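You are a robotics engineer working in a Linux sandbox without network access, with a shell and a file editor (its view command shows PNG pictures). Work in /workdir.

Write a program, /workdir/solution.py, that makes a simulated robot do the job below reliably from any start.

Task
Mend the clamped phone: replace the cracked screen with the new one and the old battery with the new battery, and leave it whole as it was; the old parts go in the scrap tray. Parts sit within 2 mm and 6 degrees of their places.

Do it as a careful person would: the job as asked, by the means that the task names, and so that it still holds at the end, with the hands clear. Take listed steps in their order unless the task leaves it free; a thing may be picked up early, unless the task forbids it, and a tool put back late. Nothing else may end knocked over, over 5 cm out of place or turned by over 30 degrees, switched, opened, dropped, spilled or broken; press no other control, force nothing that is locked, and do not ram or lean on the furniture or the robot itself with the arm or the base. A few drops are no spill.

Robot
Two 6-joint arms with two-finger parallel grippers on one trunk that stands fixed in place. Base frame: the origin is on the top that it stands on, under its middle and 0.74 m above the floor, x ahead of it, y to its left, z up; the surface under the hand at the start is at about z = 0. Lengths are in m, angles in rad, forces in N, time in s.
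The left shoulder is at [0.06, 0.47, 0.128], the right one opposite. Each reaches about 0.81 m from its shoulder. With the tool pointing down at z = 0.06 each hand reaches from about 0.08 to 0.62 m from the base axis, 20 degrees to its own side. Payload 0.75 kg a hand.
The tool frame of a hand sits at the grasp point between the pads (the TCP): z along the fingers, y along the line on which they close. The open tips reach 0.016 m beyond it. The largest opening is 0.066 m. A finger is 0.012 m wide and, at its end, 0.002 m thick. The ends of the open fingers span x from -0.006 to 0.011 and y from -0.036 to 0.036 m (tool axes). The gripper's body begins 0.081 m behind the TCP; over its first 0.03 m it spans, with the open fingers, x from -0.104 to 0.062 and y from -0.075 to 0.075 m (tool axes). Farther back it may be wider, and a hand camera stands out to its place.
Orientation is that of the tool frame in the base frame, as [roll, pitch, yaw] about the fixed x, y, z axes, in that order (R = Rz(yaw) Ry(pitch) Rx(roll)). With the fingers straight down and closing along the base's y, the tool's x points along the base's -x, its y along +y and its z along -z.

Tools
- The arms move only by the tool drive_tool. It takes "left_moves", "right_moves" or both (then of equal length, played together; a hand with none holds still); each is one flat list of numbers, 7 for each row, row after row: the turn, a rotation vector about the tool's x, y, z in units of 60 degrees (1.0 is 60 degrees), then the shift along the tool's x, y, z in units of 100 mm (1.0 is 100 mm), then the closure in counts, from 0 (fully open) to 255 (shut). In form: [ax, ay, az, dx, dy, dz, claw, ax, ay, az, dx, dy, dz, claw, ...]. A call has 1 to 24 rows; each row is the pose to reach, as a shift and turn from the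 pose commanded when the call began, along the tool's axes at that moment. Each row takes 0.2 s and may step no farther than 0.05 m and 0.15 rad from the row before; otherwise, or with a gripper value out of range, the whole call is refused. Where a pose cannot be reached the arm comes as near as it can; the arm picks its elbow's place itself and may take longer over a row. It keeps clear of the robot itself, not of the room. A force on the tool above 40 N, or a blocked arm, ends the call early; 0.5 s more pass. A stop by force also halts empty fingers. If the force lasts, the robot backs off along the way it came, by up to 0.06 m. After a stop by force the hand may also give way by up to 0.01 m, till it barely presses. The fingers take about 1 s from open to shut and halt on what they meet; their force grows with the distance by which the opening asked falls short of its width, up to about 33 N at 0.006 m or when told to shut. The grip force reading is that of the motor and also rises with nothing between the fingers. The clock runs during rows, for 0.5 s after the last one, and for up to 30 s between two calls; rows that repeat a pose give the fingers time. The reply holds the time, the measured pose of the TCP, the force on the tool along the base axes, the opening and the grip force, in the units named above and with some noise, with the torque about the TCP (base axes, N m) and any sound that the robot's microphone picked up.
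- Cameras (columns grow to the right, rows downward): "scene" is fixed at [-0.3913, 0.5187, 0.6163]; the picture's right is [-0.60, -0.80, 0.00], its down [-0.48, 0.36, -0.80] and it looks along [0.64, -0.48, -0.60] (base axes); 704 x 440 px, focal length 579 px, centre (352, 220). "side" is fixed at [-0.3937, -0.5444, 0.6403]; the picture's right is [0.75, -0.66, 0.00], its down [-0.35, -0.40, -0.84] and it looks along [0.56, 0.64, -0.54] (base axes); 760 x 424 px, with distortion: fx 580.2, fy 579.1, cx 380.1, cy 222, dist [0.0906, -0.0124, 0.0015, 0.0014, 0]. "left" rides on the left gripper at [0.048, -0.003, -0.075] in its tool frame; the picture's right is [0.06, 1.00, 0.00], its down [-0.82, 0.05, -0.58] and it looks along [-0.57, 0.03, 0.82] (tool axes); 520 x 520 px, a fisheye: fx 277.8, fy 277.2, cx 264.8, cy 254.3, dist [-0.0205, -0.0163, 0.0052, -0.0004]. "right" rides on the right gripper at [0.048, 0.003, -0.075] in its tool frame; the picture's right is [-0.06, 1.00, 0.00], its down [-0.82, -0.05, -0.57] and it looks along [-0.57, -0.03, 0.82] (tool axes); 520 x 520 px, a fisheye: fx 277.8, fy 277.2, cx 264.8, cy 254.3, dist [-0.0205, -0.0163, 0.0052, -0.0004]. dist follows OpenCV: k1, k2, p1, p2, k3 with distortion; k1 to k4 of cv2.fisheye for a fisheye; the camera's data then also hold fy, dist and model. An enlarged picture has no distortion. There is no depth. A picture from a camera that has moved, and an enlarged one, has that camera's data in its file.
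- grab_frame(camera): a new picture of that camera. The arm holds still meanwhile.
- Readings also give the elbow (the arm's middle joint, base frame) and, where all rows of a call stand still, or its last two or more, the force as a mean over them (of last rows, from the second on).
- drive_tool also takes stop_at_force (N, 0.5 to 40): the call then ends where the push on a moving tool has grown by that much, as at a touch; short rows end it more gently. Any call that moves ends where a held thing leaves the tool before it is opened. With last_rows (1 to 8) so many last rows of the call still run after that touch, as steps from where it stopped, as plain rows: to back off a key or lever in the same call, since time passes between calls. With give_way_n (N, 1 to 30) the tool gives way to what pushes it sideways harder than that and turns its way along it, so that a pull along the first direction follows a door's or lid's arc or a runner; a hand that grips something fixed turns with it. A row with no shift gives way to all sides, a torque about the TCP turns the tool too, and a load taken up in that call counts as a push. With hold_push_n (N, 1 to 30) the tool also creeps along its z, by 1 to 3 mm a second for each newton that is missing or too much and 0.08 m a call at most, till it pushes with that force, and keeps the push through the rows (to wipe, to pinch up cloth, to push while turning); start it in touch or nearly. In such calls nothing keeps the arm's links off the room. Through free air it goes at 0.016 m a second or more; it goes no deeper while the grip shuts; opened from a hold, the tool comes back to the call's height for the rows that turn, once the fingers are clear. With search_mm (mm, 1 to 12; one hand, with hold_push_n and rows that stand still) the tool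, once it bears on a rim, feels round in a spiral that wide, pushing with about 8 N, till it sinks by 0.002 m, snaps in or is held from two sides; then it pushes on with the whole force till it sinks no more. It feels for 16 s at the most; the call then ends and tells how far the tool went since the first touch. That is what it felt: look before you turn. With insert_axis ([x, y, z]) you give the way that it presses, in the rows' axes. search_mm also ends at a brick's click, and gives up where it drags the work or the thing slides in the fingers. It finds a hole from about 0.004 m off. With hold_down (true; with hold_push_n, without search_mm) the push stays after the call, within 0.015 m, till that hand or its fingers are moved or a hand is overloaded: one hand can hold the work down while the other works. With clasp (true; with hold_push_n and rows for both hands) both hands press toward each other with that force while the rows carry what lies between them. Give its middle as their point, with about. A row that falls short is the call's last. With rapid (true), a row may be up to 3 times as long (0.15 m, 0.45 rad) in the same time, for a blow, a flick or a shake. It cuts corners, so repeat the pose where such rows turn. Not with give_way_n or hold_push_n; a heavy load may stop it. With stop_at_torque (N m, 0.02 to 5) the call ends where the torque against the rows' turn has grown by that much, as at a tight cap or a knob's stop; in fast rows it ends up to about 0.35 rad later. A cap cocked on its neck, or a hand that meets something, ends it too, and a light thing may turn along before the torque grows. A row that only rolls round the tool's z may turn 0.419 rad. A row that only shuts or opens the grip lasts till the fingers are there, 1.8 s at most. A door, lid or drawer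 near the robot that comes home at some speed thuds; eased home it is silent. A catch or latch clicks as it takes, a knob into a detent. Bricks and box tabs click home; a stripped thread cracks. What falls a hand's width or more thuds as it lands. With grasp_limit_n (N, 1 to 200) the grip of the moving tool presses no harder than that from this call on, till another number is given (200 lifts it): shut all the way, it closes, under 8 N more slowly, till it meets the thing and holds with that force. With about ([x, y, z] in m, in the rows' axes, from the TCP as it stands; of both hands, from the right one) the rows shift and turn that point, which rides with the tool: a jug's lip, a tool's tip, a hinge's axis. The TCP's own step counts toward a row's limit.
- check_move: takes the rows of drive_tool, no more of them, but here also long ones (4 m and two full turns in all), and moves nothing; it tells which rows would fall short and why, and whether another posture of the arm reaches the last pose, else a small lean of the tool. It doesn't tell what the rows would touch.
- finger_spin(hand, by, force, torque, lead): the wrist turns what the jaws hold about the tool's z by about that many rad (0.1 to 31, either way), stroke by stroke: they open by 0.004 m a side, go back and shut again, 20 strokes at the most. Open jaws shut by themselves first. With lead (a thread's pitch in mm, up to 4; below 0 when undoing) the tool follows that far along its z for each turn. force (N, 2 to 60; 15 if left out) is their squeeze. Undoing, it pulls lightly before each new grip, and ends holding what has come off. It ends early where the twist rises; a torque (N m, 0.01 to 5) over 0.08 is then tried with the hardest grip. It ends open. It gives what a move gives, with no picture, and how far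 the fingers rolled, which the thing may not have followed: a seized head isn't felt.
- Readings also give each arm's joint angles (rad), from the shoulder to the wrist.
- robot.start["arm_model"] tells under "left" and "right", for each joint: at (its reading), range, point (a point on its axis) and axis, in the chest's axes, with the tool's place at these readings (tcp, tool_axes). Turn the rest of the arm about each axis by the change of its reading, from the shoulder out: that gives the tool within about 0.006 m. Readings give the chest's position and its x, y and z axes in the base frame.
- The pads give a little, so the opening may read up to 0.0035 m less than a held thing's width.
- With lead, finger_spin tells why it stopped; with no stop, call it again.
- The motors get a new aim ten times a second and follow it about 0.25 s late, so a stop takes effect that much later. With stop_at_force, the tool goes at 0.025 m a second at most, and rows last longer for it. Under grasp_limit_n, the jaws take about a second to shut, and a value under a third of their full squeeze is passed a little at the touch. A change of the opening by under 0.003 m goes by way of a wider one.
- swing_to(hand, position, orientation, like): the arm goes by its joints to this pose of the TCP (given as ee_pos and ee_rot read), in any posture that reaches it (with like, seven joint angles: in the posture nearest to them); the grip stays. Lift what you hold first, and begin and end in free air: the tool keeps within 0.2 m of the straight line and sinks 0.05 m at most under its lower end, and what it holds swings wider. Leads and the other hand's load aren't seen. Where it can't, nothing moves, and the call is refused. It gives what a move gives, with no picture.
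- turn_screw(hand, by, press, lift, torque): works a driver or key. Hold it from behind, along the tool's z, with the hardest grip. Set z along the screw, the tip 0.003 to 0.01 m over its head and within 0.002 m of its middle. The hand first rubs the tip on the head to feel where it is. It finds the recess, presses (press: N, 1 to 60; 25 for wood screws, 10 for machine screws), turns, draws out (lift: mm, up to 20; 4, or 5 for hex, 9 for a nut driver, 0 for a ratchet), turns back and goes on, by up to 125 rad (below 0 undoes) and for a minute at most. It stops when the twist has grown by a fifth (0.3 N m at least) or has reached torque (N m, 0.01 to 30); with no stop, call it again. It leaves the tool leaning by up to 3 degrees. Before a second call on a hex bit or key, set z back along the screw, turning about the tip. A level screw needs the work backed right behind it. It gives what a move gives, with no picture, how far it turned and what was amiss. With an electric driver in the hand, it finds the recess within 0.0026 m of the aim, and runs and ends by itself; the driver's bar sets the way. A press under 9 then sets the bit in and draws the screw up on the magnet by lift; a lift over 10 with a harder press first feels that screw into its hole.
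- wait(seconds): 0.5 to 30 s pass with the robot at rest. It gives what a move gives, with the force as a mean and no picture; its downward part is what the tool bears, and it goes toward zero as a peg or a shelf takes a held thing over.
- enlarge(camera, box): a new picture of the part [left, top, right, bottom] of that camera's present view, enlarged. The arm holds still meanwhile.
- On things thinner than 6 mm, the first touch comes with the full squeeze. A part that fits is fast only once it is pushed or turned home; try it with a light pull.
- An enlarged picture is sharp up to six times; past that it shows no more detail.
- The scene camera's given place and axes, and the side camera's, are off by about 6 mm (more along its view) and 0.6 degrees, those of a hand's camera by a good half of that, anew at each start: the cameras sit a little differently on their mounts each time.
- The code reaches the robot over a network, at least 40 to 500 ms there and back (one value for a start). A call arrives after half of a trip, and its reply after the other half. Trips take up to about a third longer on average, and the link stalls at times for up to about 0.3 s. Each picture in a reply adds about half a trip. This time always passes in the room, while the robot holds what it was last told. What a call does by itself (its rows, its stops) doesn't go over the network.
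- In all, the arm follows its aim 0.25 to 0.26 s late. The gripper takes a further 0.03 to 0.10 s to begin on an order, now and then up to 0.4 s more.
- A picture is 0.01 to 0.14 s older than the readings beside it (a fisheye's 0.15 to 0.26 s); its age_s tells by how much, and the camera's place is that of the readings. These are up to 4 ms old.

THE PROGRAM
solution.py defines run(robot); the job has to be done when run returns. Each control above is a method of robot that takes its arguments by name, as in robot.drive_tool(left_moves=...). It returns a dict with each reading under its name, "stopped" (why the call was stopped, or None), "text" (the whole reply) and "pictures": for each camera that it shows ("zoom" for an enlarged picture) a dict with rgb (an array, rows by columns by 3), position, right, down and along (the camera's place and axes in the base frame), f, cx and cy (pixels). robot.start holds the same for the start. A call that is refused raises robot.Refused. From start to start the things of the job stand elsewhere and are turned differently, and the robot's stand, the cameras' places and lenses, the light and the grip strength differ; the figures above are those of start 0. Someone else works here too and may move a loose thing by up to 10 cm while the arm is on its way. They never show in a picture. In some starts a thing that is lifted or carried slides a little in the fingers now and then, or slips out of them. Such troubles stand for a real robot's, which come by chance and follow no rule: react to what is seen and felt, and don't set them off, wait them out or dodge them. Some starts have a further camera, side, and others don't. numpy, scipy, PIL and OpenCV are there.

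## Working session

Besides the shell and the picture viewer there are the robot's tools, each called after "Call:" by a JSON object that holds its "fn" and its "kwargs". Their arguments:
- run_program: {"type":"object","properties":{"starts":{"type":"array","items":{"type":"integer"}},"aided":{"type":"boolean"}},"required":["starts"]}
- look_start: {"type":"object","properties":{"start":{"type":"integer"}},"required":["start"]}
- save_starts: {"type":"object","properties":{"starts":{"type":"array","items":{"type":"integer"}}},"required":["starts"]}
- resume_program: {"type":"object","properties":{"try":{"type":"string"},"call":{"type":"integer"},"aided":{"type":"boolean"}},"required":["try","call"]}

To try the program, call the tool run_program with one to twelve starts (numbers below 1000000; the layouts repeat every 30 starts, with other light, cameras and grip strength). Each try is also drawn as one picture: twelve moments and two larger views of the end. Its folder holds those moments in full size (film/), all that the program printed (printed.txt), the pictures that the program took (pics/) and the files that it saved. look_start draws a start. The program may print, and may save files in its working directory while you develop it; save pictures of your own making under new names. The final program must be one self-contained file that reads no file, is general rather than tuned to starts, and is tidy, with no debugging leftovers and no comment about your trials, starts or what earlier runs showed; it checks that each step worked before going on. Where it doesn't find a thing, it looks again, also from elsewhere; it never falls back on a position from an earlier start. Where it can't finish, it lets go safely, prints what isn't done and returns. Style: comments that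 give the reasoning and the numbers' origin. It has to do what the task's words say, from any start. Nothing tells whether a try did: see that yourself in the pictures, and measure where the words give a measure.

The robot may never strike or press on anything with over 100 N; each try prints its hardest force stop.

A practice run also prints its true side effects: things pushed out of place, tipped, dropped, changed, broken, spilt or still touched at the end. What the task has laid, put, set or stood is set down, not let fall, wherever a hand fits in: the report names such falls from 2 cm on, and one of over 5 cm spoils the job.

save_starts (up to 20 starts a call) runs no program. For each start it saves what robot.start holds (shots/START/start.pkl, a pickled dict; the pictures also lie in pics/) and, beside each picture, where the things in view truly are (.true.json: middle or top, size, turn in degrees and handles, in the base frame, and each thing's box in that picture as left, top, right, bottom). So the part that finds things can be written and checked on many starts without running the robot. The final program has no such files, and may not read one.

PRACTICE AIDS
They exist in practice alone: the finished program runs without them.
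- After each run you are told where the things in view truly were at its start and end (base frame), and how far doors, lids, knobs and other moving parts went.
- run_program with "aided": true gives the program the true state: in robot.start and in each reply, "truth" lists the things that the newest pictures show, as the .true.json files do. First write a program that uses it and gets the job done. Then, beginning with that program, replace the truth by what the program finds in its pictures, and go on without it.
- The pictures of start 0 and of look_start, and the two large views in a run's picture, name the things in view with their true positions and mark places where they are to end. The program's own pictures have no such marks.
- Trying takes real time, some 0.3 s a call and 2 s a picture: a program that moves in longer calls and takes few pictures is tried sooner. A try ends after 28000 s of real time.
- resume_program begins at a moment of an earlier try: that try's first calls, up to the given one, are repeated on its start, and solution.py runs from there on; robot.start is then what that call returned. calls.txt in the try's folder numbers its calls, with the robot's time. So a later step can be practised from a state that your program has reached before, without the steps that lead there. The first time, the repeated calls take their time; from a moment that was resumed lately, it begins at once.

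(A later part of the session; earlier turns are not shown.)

```bash
cd /workdir; ls; ls dev; wc -l src/*; cat dev/k4.py; cat dev/build.sh
```

```text
dev
pics
runs
shots
solution.py
src
start0
a1.pkl
a1.py
a2.py
a3.py
a4.py
a5.py
brief.sh
build.sh
c1.py
c2.py
c3.py
c4.py
c5.py
c6.py
c7.py
c8.py
c9.py
calls.py
cases.txt
drop.py
dv.py
e1.py
e10.py
e11.py
e12.py
e13.py
e2.py
e3.py
e4.py
e5.py
e6.py
e7.py
e8.py
e9.py
f1.py
f2.py
f3.py
f4.py
falls_032.pkl
g1.py
g2.py
g3.py
g4.py
g5.py
g6.py
g6b.py
g7.py
h1.py
h2.py
h3.py
h4.py
h5.py
h6.py
hooks.py
k1.py
k2.py
k3.py
k4.py
kin.py
kin_in.py
l1.py
l2.py
l3.py
l4.py
lib0.py
log.sh
m1.png
m2.png
m3.png
mont.py
n1.py
n2.py
n3.py
o0.txt
o1.txt
p.png
plain_053.py
plot.py
s1.py
s2.py
src_026
src_028
src_044
src_048
src_052b
src_056
sub.py
t1.py
t2.py
t3.py
t4.py
t5.py
t6.py
v.py
v12.pkl
v16.pkl
vall.pkl
vis0.py
x1.py
x2.py
  125 src/1_geometry.py
  370 src/2_shapes.py
  286 src/3_vision.py
  299 src/4_hand.py
  597 src/5_job.py
 1677 total

_strain = Job.strain
def strain(self, hand, pose):
    return _strain(self, hand, pose) + 20 * (hand.side == 'left' and pose[2, 3] < 24 and apart(pose, self.clamp.pose) < 30)
Job.strain = strain
wrap(Job, 'free_spot', lambda j, n, out, *a: say('  SPOT', out[:3, 3].round(), [h.side for h in a[1]], [round(h.reach(out[:3, 3])) for h in j.hands]))
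#!/bin/sh
# build.sh            -> the final solution.py
# build.sh 'OPT dict' [extra.py] -> solution.py with dev hooks
cd /workdir; cat src/*.py > solution.py
if [ -n "$1" ]; then cat dev/hooks.py >> solution.py; echo "OPT = dict($1)" >> solution.py; [ -n "$2" ] && cat "$2" >> solution.py; fi
python3 -c "compile(open('solution.py').read(),'solution.py','exec')"
```

```bash
cd /workdir; cat src/5_job.py
```

```text
# --------------------------------------------------------------------------------------------- job

CRUISE = 42  # the fingertips' height on the way: 13 mm over the phone, yet no long fall for a part that slips
LEAST_ROOM = 5  # between the gripper and the robot's own body; the arm strays from its command by about that much
AT_EASE = 15  # a strain that leaves some 20 mm both to the robot's body and to the end of the arm's reach
RESTS = {"right": (280, -340, 180), "left": (280, 340, 180)}  # each out of the other hand's way
# Close looks at a place, as ahead of it, aside and height; they differ by 20 degrees or so in their line of sight.
CLOSE_LOOKS = [(30, 0, 110), (0, 50, 140), (60, -50, 140), (-20, -30, 110)]
# From 200 mm up a camera sees a strip of bench 220 mm deep and 600 mm wide; these strips overlap.
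LOOKOUTS = {"right": [(280, -90, 200), (400, -60, 200), (170, -190, 200)],
            "left": [(300, 210, 200), (190, 190, 200), (410, 210, 200), (90, 210, 200), (190, 20, 200)]}
# After each trouble all looks are taken from a little elsewhere; never lower or farther out, where the leaflet is.
SHIFTS = [(0, 0, 0), (0, 25, 15), (-15, -25, 5), (-25, 0, 30), (0, -20, 25)]


class Job:
    def __init__(self, robot):
        self.ear = Ear()
        self.right, self.left = self.hands = Hand(robot, "right", self.ear), Hand(robot, "left", self.ear)
        self.clamp, self.tray = clamp(), tray()
        self.close_looks, self.troubles = cycle(CLOSE_LOOKS), 0
        self.old_screen, self.new_screen = screen("cracked screen", False), screen("new screen", True)
        self.old_battery, self.new_battery = battery("old battery", False), battery("new battery", True)
        self.coil, self.bracket = coil(), bracket()
        self.parts = [self.old_screen, self.new_screen, self.old_battery, self.new_battery, self.coil, self.bracket]

    def steps(self):
        return [
            ("find the phone, the tray and the spares", self.survey),
            ("scrap the cracked screen", lambda: self.scrap(self.old_screen)),
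            ("look inside the phone", self.look_inside),
            ("take out the coil plate", lambda: self.park(self.coil)),
            ("take out the bracket", lambda: self.park(self.bracket)),
            ("scrap the old battery", lambda: self.scrap(self.old_battery)),
            ("put in the new battery", lambda: self.install(self.new_battery)),
            ("put back the bracket", lambda: self.install(self.bracket)),
            ("put back the coil plate", lambda: self.install(self.coil)),
            ("put on the new screen", lambda: self.install(self.new_screen)),
            ("see that the old parts are still in the tray", self.check_tray),
        ]

    # ----------------------------------------------------------------------------------- moving

    def travel(self, hand, goal):
        """Take the hand to a goal at cruising height or above, with the other hand out of its way."""
        self.rest(self.other(hand))
        self.cruise(hand, goal)

    def nearer(self, pose):
        return min(self.hands, key=lambda hand: hand.reach(pose[:3, 3]))

    def other(self, hand):
        return self.left if hand is self.right else self.right

    def clamp_x(self):
        """How far out the clamp stands, or the least that it can; the leaflet's foot is 210 mm or more behind it."""
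        return 190 if self.clamp.pose is None else self.clamp.pose[0, 3]

    def go_to_look(self, hand, place, aside=0.0):
        self.travel(hand, hand.viewpoint(np.add(place, SHIFTS[self.troubles % len(SHIFTS)]), aside))

    def view_from(self, hand, place, aside=0.0):
        self.go_to_look(hand, place, aside)
        return self.look(hand)[0]

    def rest(self, hand):
        goal = pose_of(RESTS[hand.side], OUTWARD)
        if apart(hand.tip, goal) > 30:
            self.cruise(hand, goal)

    def cruise(self, hand, goal):
        goal = hand.within_reach(goal)
        if hand.tip[2, 3] < CRUISE - 3:
            hand.glide(at_height(hand.tip, CRUISE))
        line = np.linspace(hand.tip, goal, 9)[1:-1]
        if abs(hand.yaw_to(goal)) > 0.5 or min(map(hand.room, line)) < LEAST_ROOM:
            # Turning, the gripper sweeps 130 mm around it. That is clear of the robot's mast from
            # x = 190 on, and of whatever stands behind the boards up to 60 mm beyond the clamp.
            place = (hand.tip + goal)[:3, 3] / 2
            place[0] = np.clip(place[0], 190, self.clamp_x() + 60)
            joints = hand.chain.backward(pose_of(place, hand.tip[:3, :3]), hand.joints + hand.errors)
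            for roll in (hand.joints[5], hand.joints_for(goal)[5]):
                joints[5] = roll + hand.errors[5]
                hand.glide(hand.chain.forward(joints)[0])
        hand.glide(goal)

    def steer(self, hand, part, goal, half, tolerance):
        """Go to a goal that depends on what is seen, till a look from there confirms it."""
        for _ in range(5):
            hand.settle(goal(), half, np.array(tolerance))
            self.sight(hand, part)
            if (part.fixed or part is hand.part) and not hand.has_bearings():  # such a goal hangs on the clamp
                raise Trouble(f"the {hand.side} hand has lost its bearings on the clamp")
            if hand.is_at(goal(), half, 1.3 * np.array(tolerance)):
                return
        part.lost = not part.fixed
        raise Trouble(f"the hand would not line up with the {part.name}")

    # ----------------------------------------------------------------------------------- seeing

    def others(self, thing):
        return [other for other in (self.clamp, self.tray, *self.parts) if other is not thing and not other.lost]

    def look(self, hand, focus=None):
        """Take pictures; where they show the clamp, put the hand's readings right by it."""
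        if hand.part:
            hand.part.pose = hand.tip @ hand.hold
        views = hand.look(focus.corners(14) if focus else None)
        if self.clamp.fixed and apart(hand.tip, self.clamp.pose) < 80 + hand.tip[2, 3] / 2:
            self.check_bearings(hand, views)
        if hand.part:
            hand.part.pose = hand.tip @ hand.hold
        return views

    def check_bearings(self, hand, views):
        expected, others = self.clamp.pose, self.others(self.clamp)
        seen, score = follow(views, self.clamp, expected, (0.5, 0.005) if hand.has_bearings() else (2, 0.015), others)
        # The fit may have caught on a neighbouring edge. A wider one tells, unless a held screen hides too much.
        if score < SURE and hand.part not in (self.old_screen, self.new_screen):
            other, better = follow(views, self.clamp, expected, (6, 0.05), others)
            if better > max(FOUND, score + 0.1):
                seen, score = other, better
        hand.astray = score < SEEN + 0.05  # a wrong correction is worse than none
        if not hand.astray:
            hand.correct(expected @ inverse(seen), views)

    def take_bearings(self, hand):
        """Put the hand's readings right from a view of all of the clamp, however far off they are."""
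        hand.correct(self.clamp.pose @ inverse(self.clamp_from(hand)), [])

    def sight(self, hand, thing, spread=(3, 0.02), least=SEEN):
        """Measure a thing that is about where it is believed to be; under the least agreement it is lost."""
        views, others = self.look(hand, thing), self.others(thing)
        if thing.fixed:
            return
        if thing is hand.part:
            if not hand.grasp.square:
                return
            spread = (0.5, 3, 1.5, 0.04, 0.02, 0.01)  # it can slide and swing between the pads, but no more
        pose, score = follow(views, thing, thing.pose, spread, others)
        # Far from the clamp, the hand's own place may be 20 mm off, but not its heading.
        if score < FOUND and thing is not hand.part:
            guess, sure = search(views[0], thing, thing.pose[:3, 3], 40, others, heading(thing.pose))
            if sure > FOUND:
                pose, score = follow(views, thing, guess, (2, 0.02), others)
        thing.lost = score < least
        if thing.lost:
            raise Trouble(f"the {thing.name} is not where it was")
        thing.pose = pose
        if thing is hand.part:
            hand.hold = inverse(hand.tip) @ pose

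    def find(self, thing, hand):
        """Search for a lost thing: from close by if it has been seen before, then from every lookout."""
        if thing.lost and thing.pose is not None:
            self.search_near(thing, thing.pose)
        for each in (hand, self.other(hand)):
            for place in LOOKOUTS[each.side]:
                if thing.lost:
                    view = self.view_from(each, place)
                    middle = np.r_[view.pose[:2, 3] + (30, 0), thing.top]
                    pose, score = search(view, thing, middle, 240, self.others(thing))
                    if score > SURE and thing.pose is None:
                        thing.pose, thing.lost = pose, False
                    elif score > FOUND:  # from one side, a picture on the leaflet can pass for the thing
                        self.search_near(thing, pose)
        if thing.lost:
            raise Trouble(f"the {thing.name} is nowhere to be seen")

    def search_near(self, thing, pose):
        """Look around a pose from three sides, and from others next time, since reflections hide edges."""
        hand, last = self.nearer(pose), pose[:2, 3]
        views = [self.view_from(hand, (np.clip(last[0], 60, self.clamp_x() + 100) + ahead, last[1] + aside, height))
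                 for ahead, aside, height in islice(self.close_looks, 3)]
        heights = [thing.top] + [17, 28] * isinstance(thing, Part)  # it may lean on the phone or lie on it
        pose, score = search_jointly(views, thing, last, 130, heights, self.others(thing))
        # Three views count for more than one; but the bracket is so small and plain that chance matches much of it.
        if score > (0.8 if thing is self.bracket else (SEEN + FOUND) / 2):
            thing.pose, thing.lost = pose, False

    def survey(self):
        for hand in self.hands:  # an arm may begin stretched straight
            hand.swing(hand.command_for(hand.joints_for(hand.viewpoint(hand.tip[:3, 3])), STILL))
        for hand in self.hands:
            places = iter(LOOKOUTS[hand.side])
            while not hand.find_fingers():
                place = next(places, None)
                if place is None:
                    raise Trouble(f"the {hand.side} camera doesn't show its fingers")
                self.go_to_look(hand, place)
        if not self.clamp.fixed:
            self.clamp.lost = True
            self.find(self.clamp, self.right)
            self.square_up(self.left)
            self.take_bearings(self.right)
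            self.clamp.fixed, self.clamp.shapes = True, self.clamp.solids  # from now on the screen is a part of its own
            self.take_as_seated(self.old_screen)
        self.find(self.tray, self.right)
        self.find(self.new_battery, self.left)
        self.find(self.new_screen, self.left)

    def take_as_seated(self, part):
        part.pose, part.fixed, part.lost = self.clamp.pose @ part.seat, True, False
        self.ear.snapped = False

    def clamp_from(self, hand, aside=0.0):
        """The clamp's pose as this hand, unaware of its errors, sees it from 130 mm up."""
        place = self.clamp.pose[:3, 3] * (1, 1, 0)
        self.go_to_look(hand, place + (28, 0, 130), aside)
        pose, score = search(hand.look()[0], self.clamp, place, 60, self.others(self.clamp))
        if score < FOUND:
            raise Trouble(f"the {hand.side} hand doesn't see the clamp")
        return facing(pose, self.clamp.pose)

    def square_up(self, hand):
        """Fix the clamp's pose on the bench; from here on it is the mark that both hands go by.

        The camera's heading is read several degrees off, but the hand's path is read truly; so the
        clamp's heading comes from one move of the hand, as read and as seen against the clamp.
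        """
        poses, read = [], []
        for aside in (45, -45):
            poses.append(self.clamp_from(hand, aside))
            read.append(hand.tip[:3, 3])
        if np.linalg.norm(offset(*poses)[3:]) > 0.04:  # the joints' play turns the camera by half of that at most
            raise Trouble("two looks at the clamp disagree")
        seen = [carry(inverse(pose), place) for pose, place in zip(poses, read)]
        angles = [np.arctan2(*(last - first)[1::-1]) for first, last in (read, seen)]
        rotation = turn((angles[0] - angles[1]) * UP)
        self.clamp.pose = at_height(pose_of(np.mean(read, axis=0) - rotation @ np.mean(seen, axis=0), rotation), 0)
        hand.correct(self.clamp.pose @ inverse(poses[-1]), [])

    def look_inside(self):
        """Tell the open phone's ends apart."""
        hand, inside = self.nearer(self.clamp.pose), Thing("inside", inside_shapes())
        view = self.view_from(hand, self.clamp.pose[:3, 3] + (35, 0, 70))
        ways = self.clamp.pose, half_turned(self.clamp.pose)
        scores = [agreement([view], inside, pose) for pose in ways]
        if max(scores) < min(scores) + 0.2:
            raise Trouble("the phone's inside doesn't show which end is which")
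        self.clamp.pose = ways[np.argmax(scores)]
        self.clamp.shapes += inside.shapes
        for part in (self.coil, self.bracket, self.old_battery):
            self.take_as_seated(part)

    def free_spot(self, part, hands):
        """A pose on the bench near the clamp, in reach of the hands, where part and fingers meet nothing else."""
        half, cell = (240, 240), 4
        extent = np.max([abs(shape.points[:, :2]).max(axis=0) for shape in part.shapes], axis=0)
        footprint = np.ones(2 * ((extent + (17, 10)) // cell).astype(int)[::-1] + 1, np.uint8)  # with the fingers
        grasps = [grasp.pose for grasp in part.square_grasps() if grasp.pose[1, 3] == 0]
        for back, aside in ((20, 0), (110, 0), (60, 130), (60, -130)):
            view = self.view_from(self.nearer(part.pose), self.clamp.pose[:3, 3] + (-back, aside, 200))
            plan, seen = view.plan(self.clamp.pose, half, cell)
            # Shade changes the bench's colour by a tenth; a board is lighter by a third.
            bare = seen & (abs(plan / np.median(plan[seen], axis=0) - 1).max(axis=2) < 0.17)
            fits = cv2.erode(bare.astype(np.uint8), footprint, borderValue=0)
            room = cell * cv2.distanceTransform(fits, cv2.DIST_L2, 5)
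            best = np.inf, None
            for place, spare in zip(grid(half, cell)[::3, ::3].reshape(-1, 3), room[::3, ::3].ravel()):
                if spare > 0:
                    spot = self.clamp.pose @ pose_of(place + part.thickness * UP)
                    cost = max(min(self.strain(hand, spot @ grasp) for grasp in grasps) for hand in hands)
                    cost += max(0, 190 - np.linalg.norm(spot[:2, 3])) / 15  # nearer, the mast rules out some grasps
< truncated lines 267-293 >
...PTH) + 20 * sum(map(grasp.is_like, part.failed)))
            options += [(cost, hand, grasp) for hand in self.hands]
        best = np.inf, None, None
        for cost, hand, grasp in sorted(options, key=cost_of):
            if cost < best[0]:
                cost += self.strain(hand, part.pose @ grasp.pose)
                if grasp.square:
                    cost += min(self.strain(hand, target @ grasp.pose) for target in targets)
                best = min(best, (cost, hand, grasp), key=cost_of)
        if best[1] is None:
            self.shove(part)
            part.lost = not part.fixed
            raise Trouble(f"no hand could take the {part.name} where it lay")
        return best[1:]

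    def approach(self, part, targets):
        """Bring an open hand over the part; gives the hand and the grasp that are best after a close look."""
        for looks, spread in enumerate(((4, 0.04), (2, 0.02), (2, 0.02))):
            hand, grasp = self.choose_grasp(part, targets)
            goal = at_height(part.pose @ grasp.pose, max(CRUISE, part.pose[2, 3] + 25))
            if looks and hand.is_at(goal, (20, 20), 15) and abs(hand.opening - grasp.opening) < 1.5:
                break
            part.lost = not part.fixed  # till it is seen there
            self.travel(hand, goal)
            hand.open_to(grasp.opening)
            self.sight(hand, part, spread)
        return hand, grasp

    def choose_shove(self, part):
        """The shortest push after which a hand grips the part at ease: the hand, its first pose and the shift."""
        for shift, starts, grips in part.shoves(self.others(part)):
            if any(self.strain(*pair) < AT_EASE for pair in product(self.hands, grips)):
                options = [(10 * tilt(start) + max(self.strain(hand, pose_of(share * shift) @ start)
                                                   for share in np.linspace(0, 1.1, 5)), hand, start)
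                           for hand, start in product(self.hands, starts)]
                cost, hand, start = min(options, key=cost_of)
                if cost < np.inf:
                    return hand, start, shift
        return None

    def shove(self, part):
        """Push a part clear of the clamp or the robot's mast, if there is a way to; gives whether it was done."""
        choice = part.pose[2, 3] < 20 and self.choose_shove(part)  # on the phone it would meet the other parts
        if not choice:
            return False
        hand, start, _ = choice
        self.travel(hand, at_height(start, CRUISE))
        self.sight(hand, part)
        hand, start, shift = self.choose_shove(part) or choice  # after this close look, another may be better
        self.travel(hand, at_height(start, CRUISE))
        hand.open_to(0)
        part.lost, part.failed = True, []
        hand.glide(raised(start, 8), stride=8)
        hand.touch_down(start, (2, 5), (2, 2, 1))
        hand.glide(pose_of(shift + 6 * unit(shift)) @ start, stride=3)  # the first 6 mm close the gap
        hand.glide(raised(pose_of(shift) @ start, 8), stride=4)
        return True

    def straddle(self, hand, part, grasp):
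        """Lower the open fingers around the part."""
        def goal(height):
            return part.pose @ grasp.pose @ pose_of(-height * UP)

        tips = grasp.width / 2, 5
        hand.glide(goal(grasp.rise + 8))
        self.sight(hand, part)
        self.steer(hand, part, lambda: goal(grasp.rise + 3), tips, (0.7, 1.2, 1.0))
        if not part.fixed:
            part.failed.append(grasp)  # till it has worked
        for _ in range(2):
            hand.touch_down(goal(-part.bite), tips, (1.5, 2, 0.6))
            self.sight(hand, part)
            depth = offset(hand.tip, goal(0))[2]
            if abs(depth - part.bite) < 0.7:
                break
        # The camera tells depth least well: tips that stand on the part's ground may seem 1.5 mm short of it.
        # A slanting hand lands on one finger, and if it bears down it sinks as that finger closes its 3 mm.
        gain = np.clip(part.bite - depth, 0, 3 * abs(goal(0)[2, 1]))
        if not 2.2 - gain < depth < part.bite + 0.9:
            raise Trouble(f"the fingertips are {depth:.1f} mm down the sides of the {part.name}")
        if gain > 0.6:
            hand.push(2)

    def grip(self, hand, part, grasp):
        """Close the fingers on the part and draw it out from under whatever overhangs it."""
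        depth = part.free_depth(grasp, self.others(part))
        # Down to -4 mm the way is clear enough for a gentle try.
        if (depth < 1.5 or any(map(grasp.is_like, part.failed))) and self.shove(part) or depth < -4:
            part.lost = True
            raise Trouble(f"the fingers had no room beside the {part.name}")
        self.straddle(hand, part, grasp)
        way_out, part.fixed = part.way_out(self.others(part)), False
        hand.open_to(0)
        if not -4 < hand.opening - grasp.width < 1 + grasp.rise / 2:  # the pads give by up to 3.5 mm
            part.lost = True
            raise Trouble(f"the fingers closed to {hand.opening:.1f} mm on the {part.name}")
        if grasp.square:  # the pads have centred the part and turned it square to themselves
            miss = offset(part.pose @ grasp.pose, hand.tip) * (1, 0, 1, 1, 1, 0)
            hand.hold = nudged(np.eye(4), miss) @ inverse(grasp.pose)
        else:  # it is carried as if it lay level on its lowest corner
            hand.hold = inverse(hand.tip) @ at_height(level(part.pose), part.corners()[:, 2].min())
        hand.part, hand.grasp, hand.taken_at = part, grasp, pose_of(way_out) @ hand.tip
        if way_out.any():
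            hand.glide(raised(hand.taken_at, 1), stride=2)

    def lift(self, hand, targets):
        """Raise what the hand has gripped and level it; gives the target that the hand reaches best."""
        part = hand.part
        hand.glide(self.over(hand, level(hand.tip @ hand.hold), 3), stride=3)
        if hand.tip[2, 3] < CRUISE - 8:
            raise Trouble(f"the {part.name} does not come up")
        part.failed = []
        self.sight(hand, part)
        return min(targets, key=lambda target: self.strain(hand, target @ inverse(hand.hold)))

    def over(self, hand, target, extra=0):
        """The hand's pose that has its part at cruising height over the target."""
        return at_height(target, CRUISE + hand.part.bite + extra) @ inverse(hand.hold)

    def fetch(self, part, targets):
        """Pick the part up squarely, so that it can be laid at one of the targets; gives the hand and that target."""
        hand, grasp = self.approach(part, targets)
        if not grasp.square:  # it lies awkwardly, or the hand that reaches it doesn't reach the targets well
            self.park(part, targets)
            hand, grasp = self.approach(part, targets)
        if not grasp.square:
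            raise Trouble(f"the {part.name} can't be taken squarely")
        self.grip(hand, part, grasp)
        return hand, self.lift(hand, targets)

    def let_go(self, hand):
        """Open the fingers where they are and draw them up."""
        part, hand.part = hand.part, None
        part.pose, part.lost = hand.tip @ hand.hold, not hand.grasp.square
        hand.open_to(hand.grasp.opening if hand.grasp.square else FULL_OPENING)
        hand.glide(at_height(hand.tip, CRUISE + 8), stride=8)

    def set_down(self, hand, target):
        part = hand.part
        self.travel(hand, self.over(hand, target))
        self.sight(hand, part, least=0)  # over something dark it may show badly, and a few mm don't matter here
        hand.glide(raised(target, 6) @ inverse(hand.hold), stride=8)
        hand.touch_down(raised(target, -0.5) @ inverse(hand.hold), part.half, (3, 3, 3))
        if (hand.tip @ hand.hold - target)[2, 3] > 10:
            raise Trouble(f"the {part.name} has come down on something else")
        self.let_go(hand)
        if part.lost:
            self.find(part, hand)
        else:
            self.sight(hand, part)

    def lay_in(self, part):
        """Bring the part to its seat in the phone."""
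        seat = self.clamp.pose @ part.seat
        hand, seat = self.fetch(part, (seat, half_turned(seat)) if part.symmetric else (seat,))

        def goal(height):
            return raised(seat, height) @ inverse(hand.hold)

        # From right above, a held screen hides the clamp; so the hand takes its bearings from beside it.
        for aside in (40, 0) if part is self.new_screen else (0,):
            self.travel(hand, pose_of((-aside, 0, 0)) @ self.over(hand, seat))
            self.sight(hand, part)
        self.steer(hand, part, lambda: goal(part.hover + 3), part.half, (1.5, 1.5, 2.5))
        self.steer(hand, part, lambda: goal(part.hover), part.half, (0.5, 0.5, 1.2))
        # Any move may land a mm or two aside, so the last one is checked too. The fingers open while
        # they still bear down, as that keeps the part between its guides.
        for _ in range(4):
            hand.step(goal(0))
            if self.ear.snapped or hand.is_at(goal(0), part.half, (0.9, 0.9, 2.5)):
                hand.push(3)
                if self.ear.snapped or hand.is_at(goal(0), part.half, (1.1, 1.1, 2.5)):
                    break
        self.let_go(hand)
        self.sight(hand, part)
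        if part.clicks and not self.ear.snapped and self.off_seat(part) < 2.5:
            self.press(hand, part)

    def press(self, hand, part):
        """Press the part with the shut fingertips, harder step by step, till its catch takes."""
        top = pose_of(part.pose[:3, 3], hand.tip[:3, :3])
        hand.open_to(0)
        self.look(hand, part)
        hand.glide(raised(top, 3), stride=8)
        hand.touch_down(top, (2, 5), (2, 2, 1))
        for force in (4, 8, 12, 16):
            if not self.ear.snapped:
                hand.push(force)
        hand.relax()
        hand.glide(at_height(hand.tip, CRUISE + 8), stride=8)
        hand.open_to(hand.grasp.opening)
        self.sight(hand, part)

    # ------------------------------------------------------------------------------------ steps
    # Each step begins from whatever an earlier attempt has left, and ends by checking its result.

    def in_tray(self, part):
        """Whether all of the part is inside the tray's rim and below it."""
        corners = carry(inverse(self.tray.pose), part.corners())
        return np.all(abs(corners[:, :2]) < self.tray.half + 3) and corners[:, 2].mean() < 0

    def off_seat(self, part):
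        """How far the part's worst corner is from its place in the phone."""
        seat = self.clamp.pose @ part.seat
        corners = carry(inverse(facing(seat, part.pose) if part.symmetric else seat), part.corners())
        return np.linalg.norm(corners - carry(inverse(part.pose), part.corners()), axis=1).max()

    def scrap(self, part):
        def targets():
            aside = -21 if part is self.old_screen else 35  # side by side, with a finger's room between
            pose = facing(self.tray.pose, np.eye(4)) @ pose_of((aside, 0, part.thickness - 20))
            return pose, half_turned(pose)

        self.find(self.tray, self.right)
        self.find(part, self.right)
        if not self.in_tray(part):
            hand, target = self.fetch(part, targets())
            # From 55 mm farther back the camera sees the tray's near corners past the part.
            self.travel(hand, self.over(hand, target, 3) @ pose_of((55, 0, 0)))
            self.sight(hand, self.tray, (4, 0.02), FOUND)
            try:
                self.set_down(hand, facing(targets()[0], target))
                if not self.in_tray(part):
                    raise Trouble(f"the {part.name} is not inside the tray")
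            except Trouble:
                self.tray.lost = part.lost = True  # the part hid much of the tray, so both may be misjudged
                raise

    def check_tray(self):
        old_parts = self.old_battery, self.old_screen  # the upper one first
        for part in old_parts:
            self.scrap(part)
        self.go_to_look(self.right, self.tray.pose[:3, 3] + (30, 0, 80))
        for thing in (self.tray, *old_parts):
            self.sight(self.right, thing, (4, 0.04))
        if not all(map(self.in_tray, old_parts)):
            raise Trouble("an old part is no longer inside the tray")

    def park(self, part, bound_for=()):
        """Lay the part on the bare bench, where the hand that is to take it on to these poses can get it."""
        self.find(part, self.right)
        spot = self.free_spot(part, {self.nearer(pose) for pose in (part.pose, *bound_for)})
        targets = spot, half_turned(spot)
        hand, grasp = self.approach(part, targets)
        self.grip(hand, part, grasp)
        self.set_down(hand, self.lift(hand, targets))

    def install(self, part):
        def is_home():
            if part.clicks:
                return self.ear.snapped and self.off_seat(part) < 2.5
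            return self.off_seat(part) < 1.5

        self.find(part, self.left)
        if not is_home():
            self.lay_in(part)
        if not is_home():
            silence = " and has not clicked" * (part.clicks and not self.ear.snapped)
            raise Trouble(f"the {part.name} lies {self.off_seat(part):.1f} mm off its place{silence}")
        self.take_as_seated(part)

    def recover(self):
        """After a trouble: put back what is still held, free the fingers, lift them and get the bearings back."""
        self.troubles += 1
        for hand in self.hands:
            hand.relax()
            if hand.part:
                part = hand.part
                self.cruise(hand, at_height(hand.taken_at, CRUISE))
                hand.glide(raised(hand.taken_at, 2), stride=8)
                self.let_go(hand)
                part.lost = True
            elif hand.tip[2, 3] < CRUISE - 3:
                hand.open_to(hand.opening + 6)
                hand.glide(at_height(hand.tip, CRUISE + 8), stride=8)
            hand.open_to(FULL_OPENING)
        for hand in self.hands:
            if hand.astray:
                self.take_bearings(hand)


def attempt(robot, job, step):
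    """Try a step till it works, twelve times at most; gives whether it did."""
    for _ in range(12):
        try:
            step()
            return True
        except (Trouble, robot.Refused) as trouble:
            print(f"Trying again: {trouble}.")
        for _ in range(3):
            try:
                job.recover()
                break
            except (Trouble, robot.Refused) as trouble:
                print(f"While clearing up: {trouble}.")
    return False


def run(robot):
    job = Job(robot)
    steps = job.steps()
    while steps and attempt(robot, job, steps[0][1]):
        steps.pop(0)
    attempt(robot, job, lambda: [job.rest(hand) for hand in job.hands])
    print("Not done: " + "; ".join(name for name, _ in steps) + "." if steps else "The phone is mended.")
```

```bash
cd /workdir; sed -n 244,310p src/5_job.py
```

```text
        self.clamp.shapes += inside.shapes
        for part in (self.coil, self.bracket, self.old_battery):
            self.take_as_seated(part)

    def free_spot(self, part, hands):
        """A pose on the bench near the clamp, in reach of the hands, where part and fingers meet nothing else."""
        half, cell = (240, 240), 4
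        extent = np.max([abs(shape.points[:, :2]).max(axis=0) for shape in part.shapes], axis=0)
        footprint = np.ones(2 * ((extent + (17, 10)) // cell).astype(int)[::-1] + 1, np.uint8)  # with the fingers
        grasps = [grasp.pose for grasp in part.square_grasps() if grasp.pose[1, 3] == 0]
        for back, aside in ((20, 0), (110, 0), (60, 130), (60, -130)):
            view = self.view_from(self.nearer(part.pose), self.clamp.pose[:3, 3] + (-back, aside, 200))
            plan, seen = view.plan(self.clamp.pose, half, cell)
            # Shade changes the bench's colour by a tenth; a board is lighter by a third.
            bare = seen & (abs(plan / np.median(plan[seen], axis=0) - 1).max(axis=2) < 0.17)
            fits = cv2.erode(bare.astype(np.uint8), footprint, borderValue=0)
            room = cell * cv2.distanceTransform(fits, cv2.DIST_L2, 5)
            best = np.inf, None
            for place, spare in zip(grid(half, cell)[::3, ::3].reshape(-1, 3), room[::3, ::3].ravel()):
                if spare > 0:
                    spot = self.clamp.pose @ pose_of(place + part.thickness * UP)
                    cost = max(min(self.strain(hand, spot @ grasp) for grasp in grasps) for hand in hands)
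                    cost += max(0, 190 - np.linalg.norm(spot[:2, 3])) / 15  # nearer, the mast rules out some grasps
                    best = min(best, (cost + apart(spot, part.pose) / 50 - min(spare, 20) / 5, spot), key=cost_of)
            if best[0] < 20:
                return best[1]
        raise Trouble(f"the bench has no room for the {part.name}")

    # --------------------------------------------------------------------------------- handling

    def strain(self, hand, pose):
        """What it costs the hand to stand at the pose: a long reach, a twisted wrist, the mast close by."""
        try:
            joints = hand.joints_for(pose)
        except Trouble:
            return np.inf
        reach, roll = hand.reach(pose[:3, 3]), abs(joints[5])
        room = hand.room(hand.chain.forward(joints)[0])  # the robot keeps clear of itself by its readings
        if room < LEAST_ROOM:
            return np.inf
        stretch = max(0, 0.78 - hand.bend(joints))  # under 0.6 the elbow's friction makes fine steps scatter
        return reach / 100 + 60 * stretch + roll + 100 * max(0, roll - 2.85) + max(0, 25 - room)

    def choose_grasp(self, part, targets):
        """The hand and the grasp that serve best both where the part lies and at one of the targets."""
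        options = []
        for grasp in part.grasps():
            depth = part.free_depth(grasp, self.others(part))
            cost = (np.linalg.norm(grasp.pose[:2, 3]) / 4 + (0 if grasp.square else 15 + grasp.rise / 3)
                    + 3 * (part.bite - depth) + 20 * (depth < FIRM_DEPTH) + 20 * sum(map(grasp.is_like, part.failed)))
            options += [(cost, hand, grasp) for hand in self.hands]
        best = np.inf, None, None
        for cost, hand, grasp in sorted(options, key=cost_of):
            if cost < best[0]:
                cost += self.strain(hand, part.pose @ grasp.pose)
                if grasp.square:
                    cost += min(self.strain(hand, target @ grasp.pose) for target in targets)
                best = min(best, (cost, hand, grasp), key=cost_of)
        if best[1] is None:
            self.shove(part)
            part.lost = not part.fixed
            raise Trouble(f"no hand could take the {part.name} where it lay")
        return best[1:]

    def approach(self, part, targets):
        """Bring an open hand over the part; gives the hand and the grasp that are best after a close look."""
        for looks, spread in enumerate(((4, 0.04), (2, 0.02), (2, 0.02))):
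```

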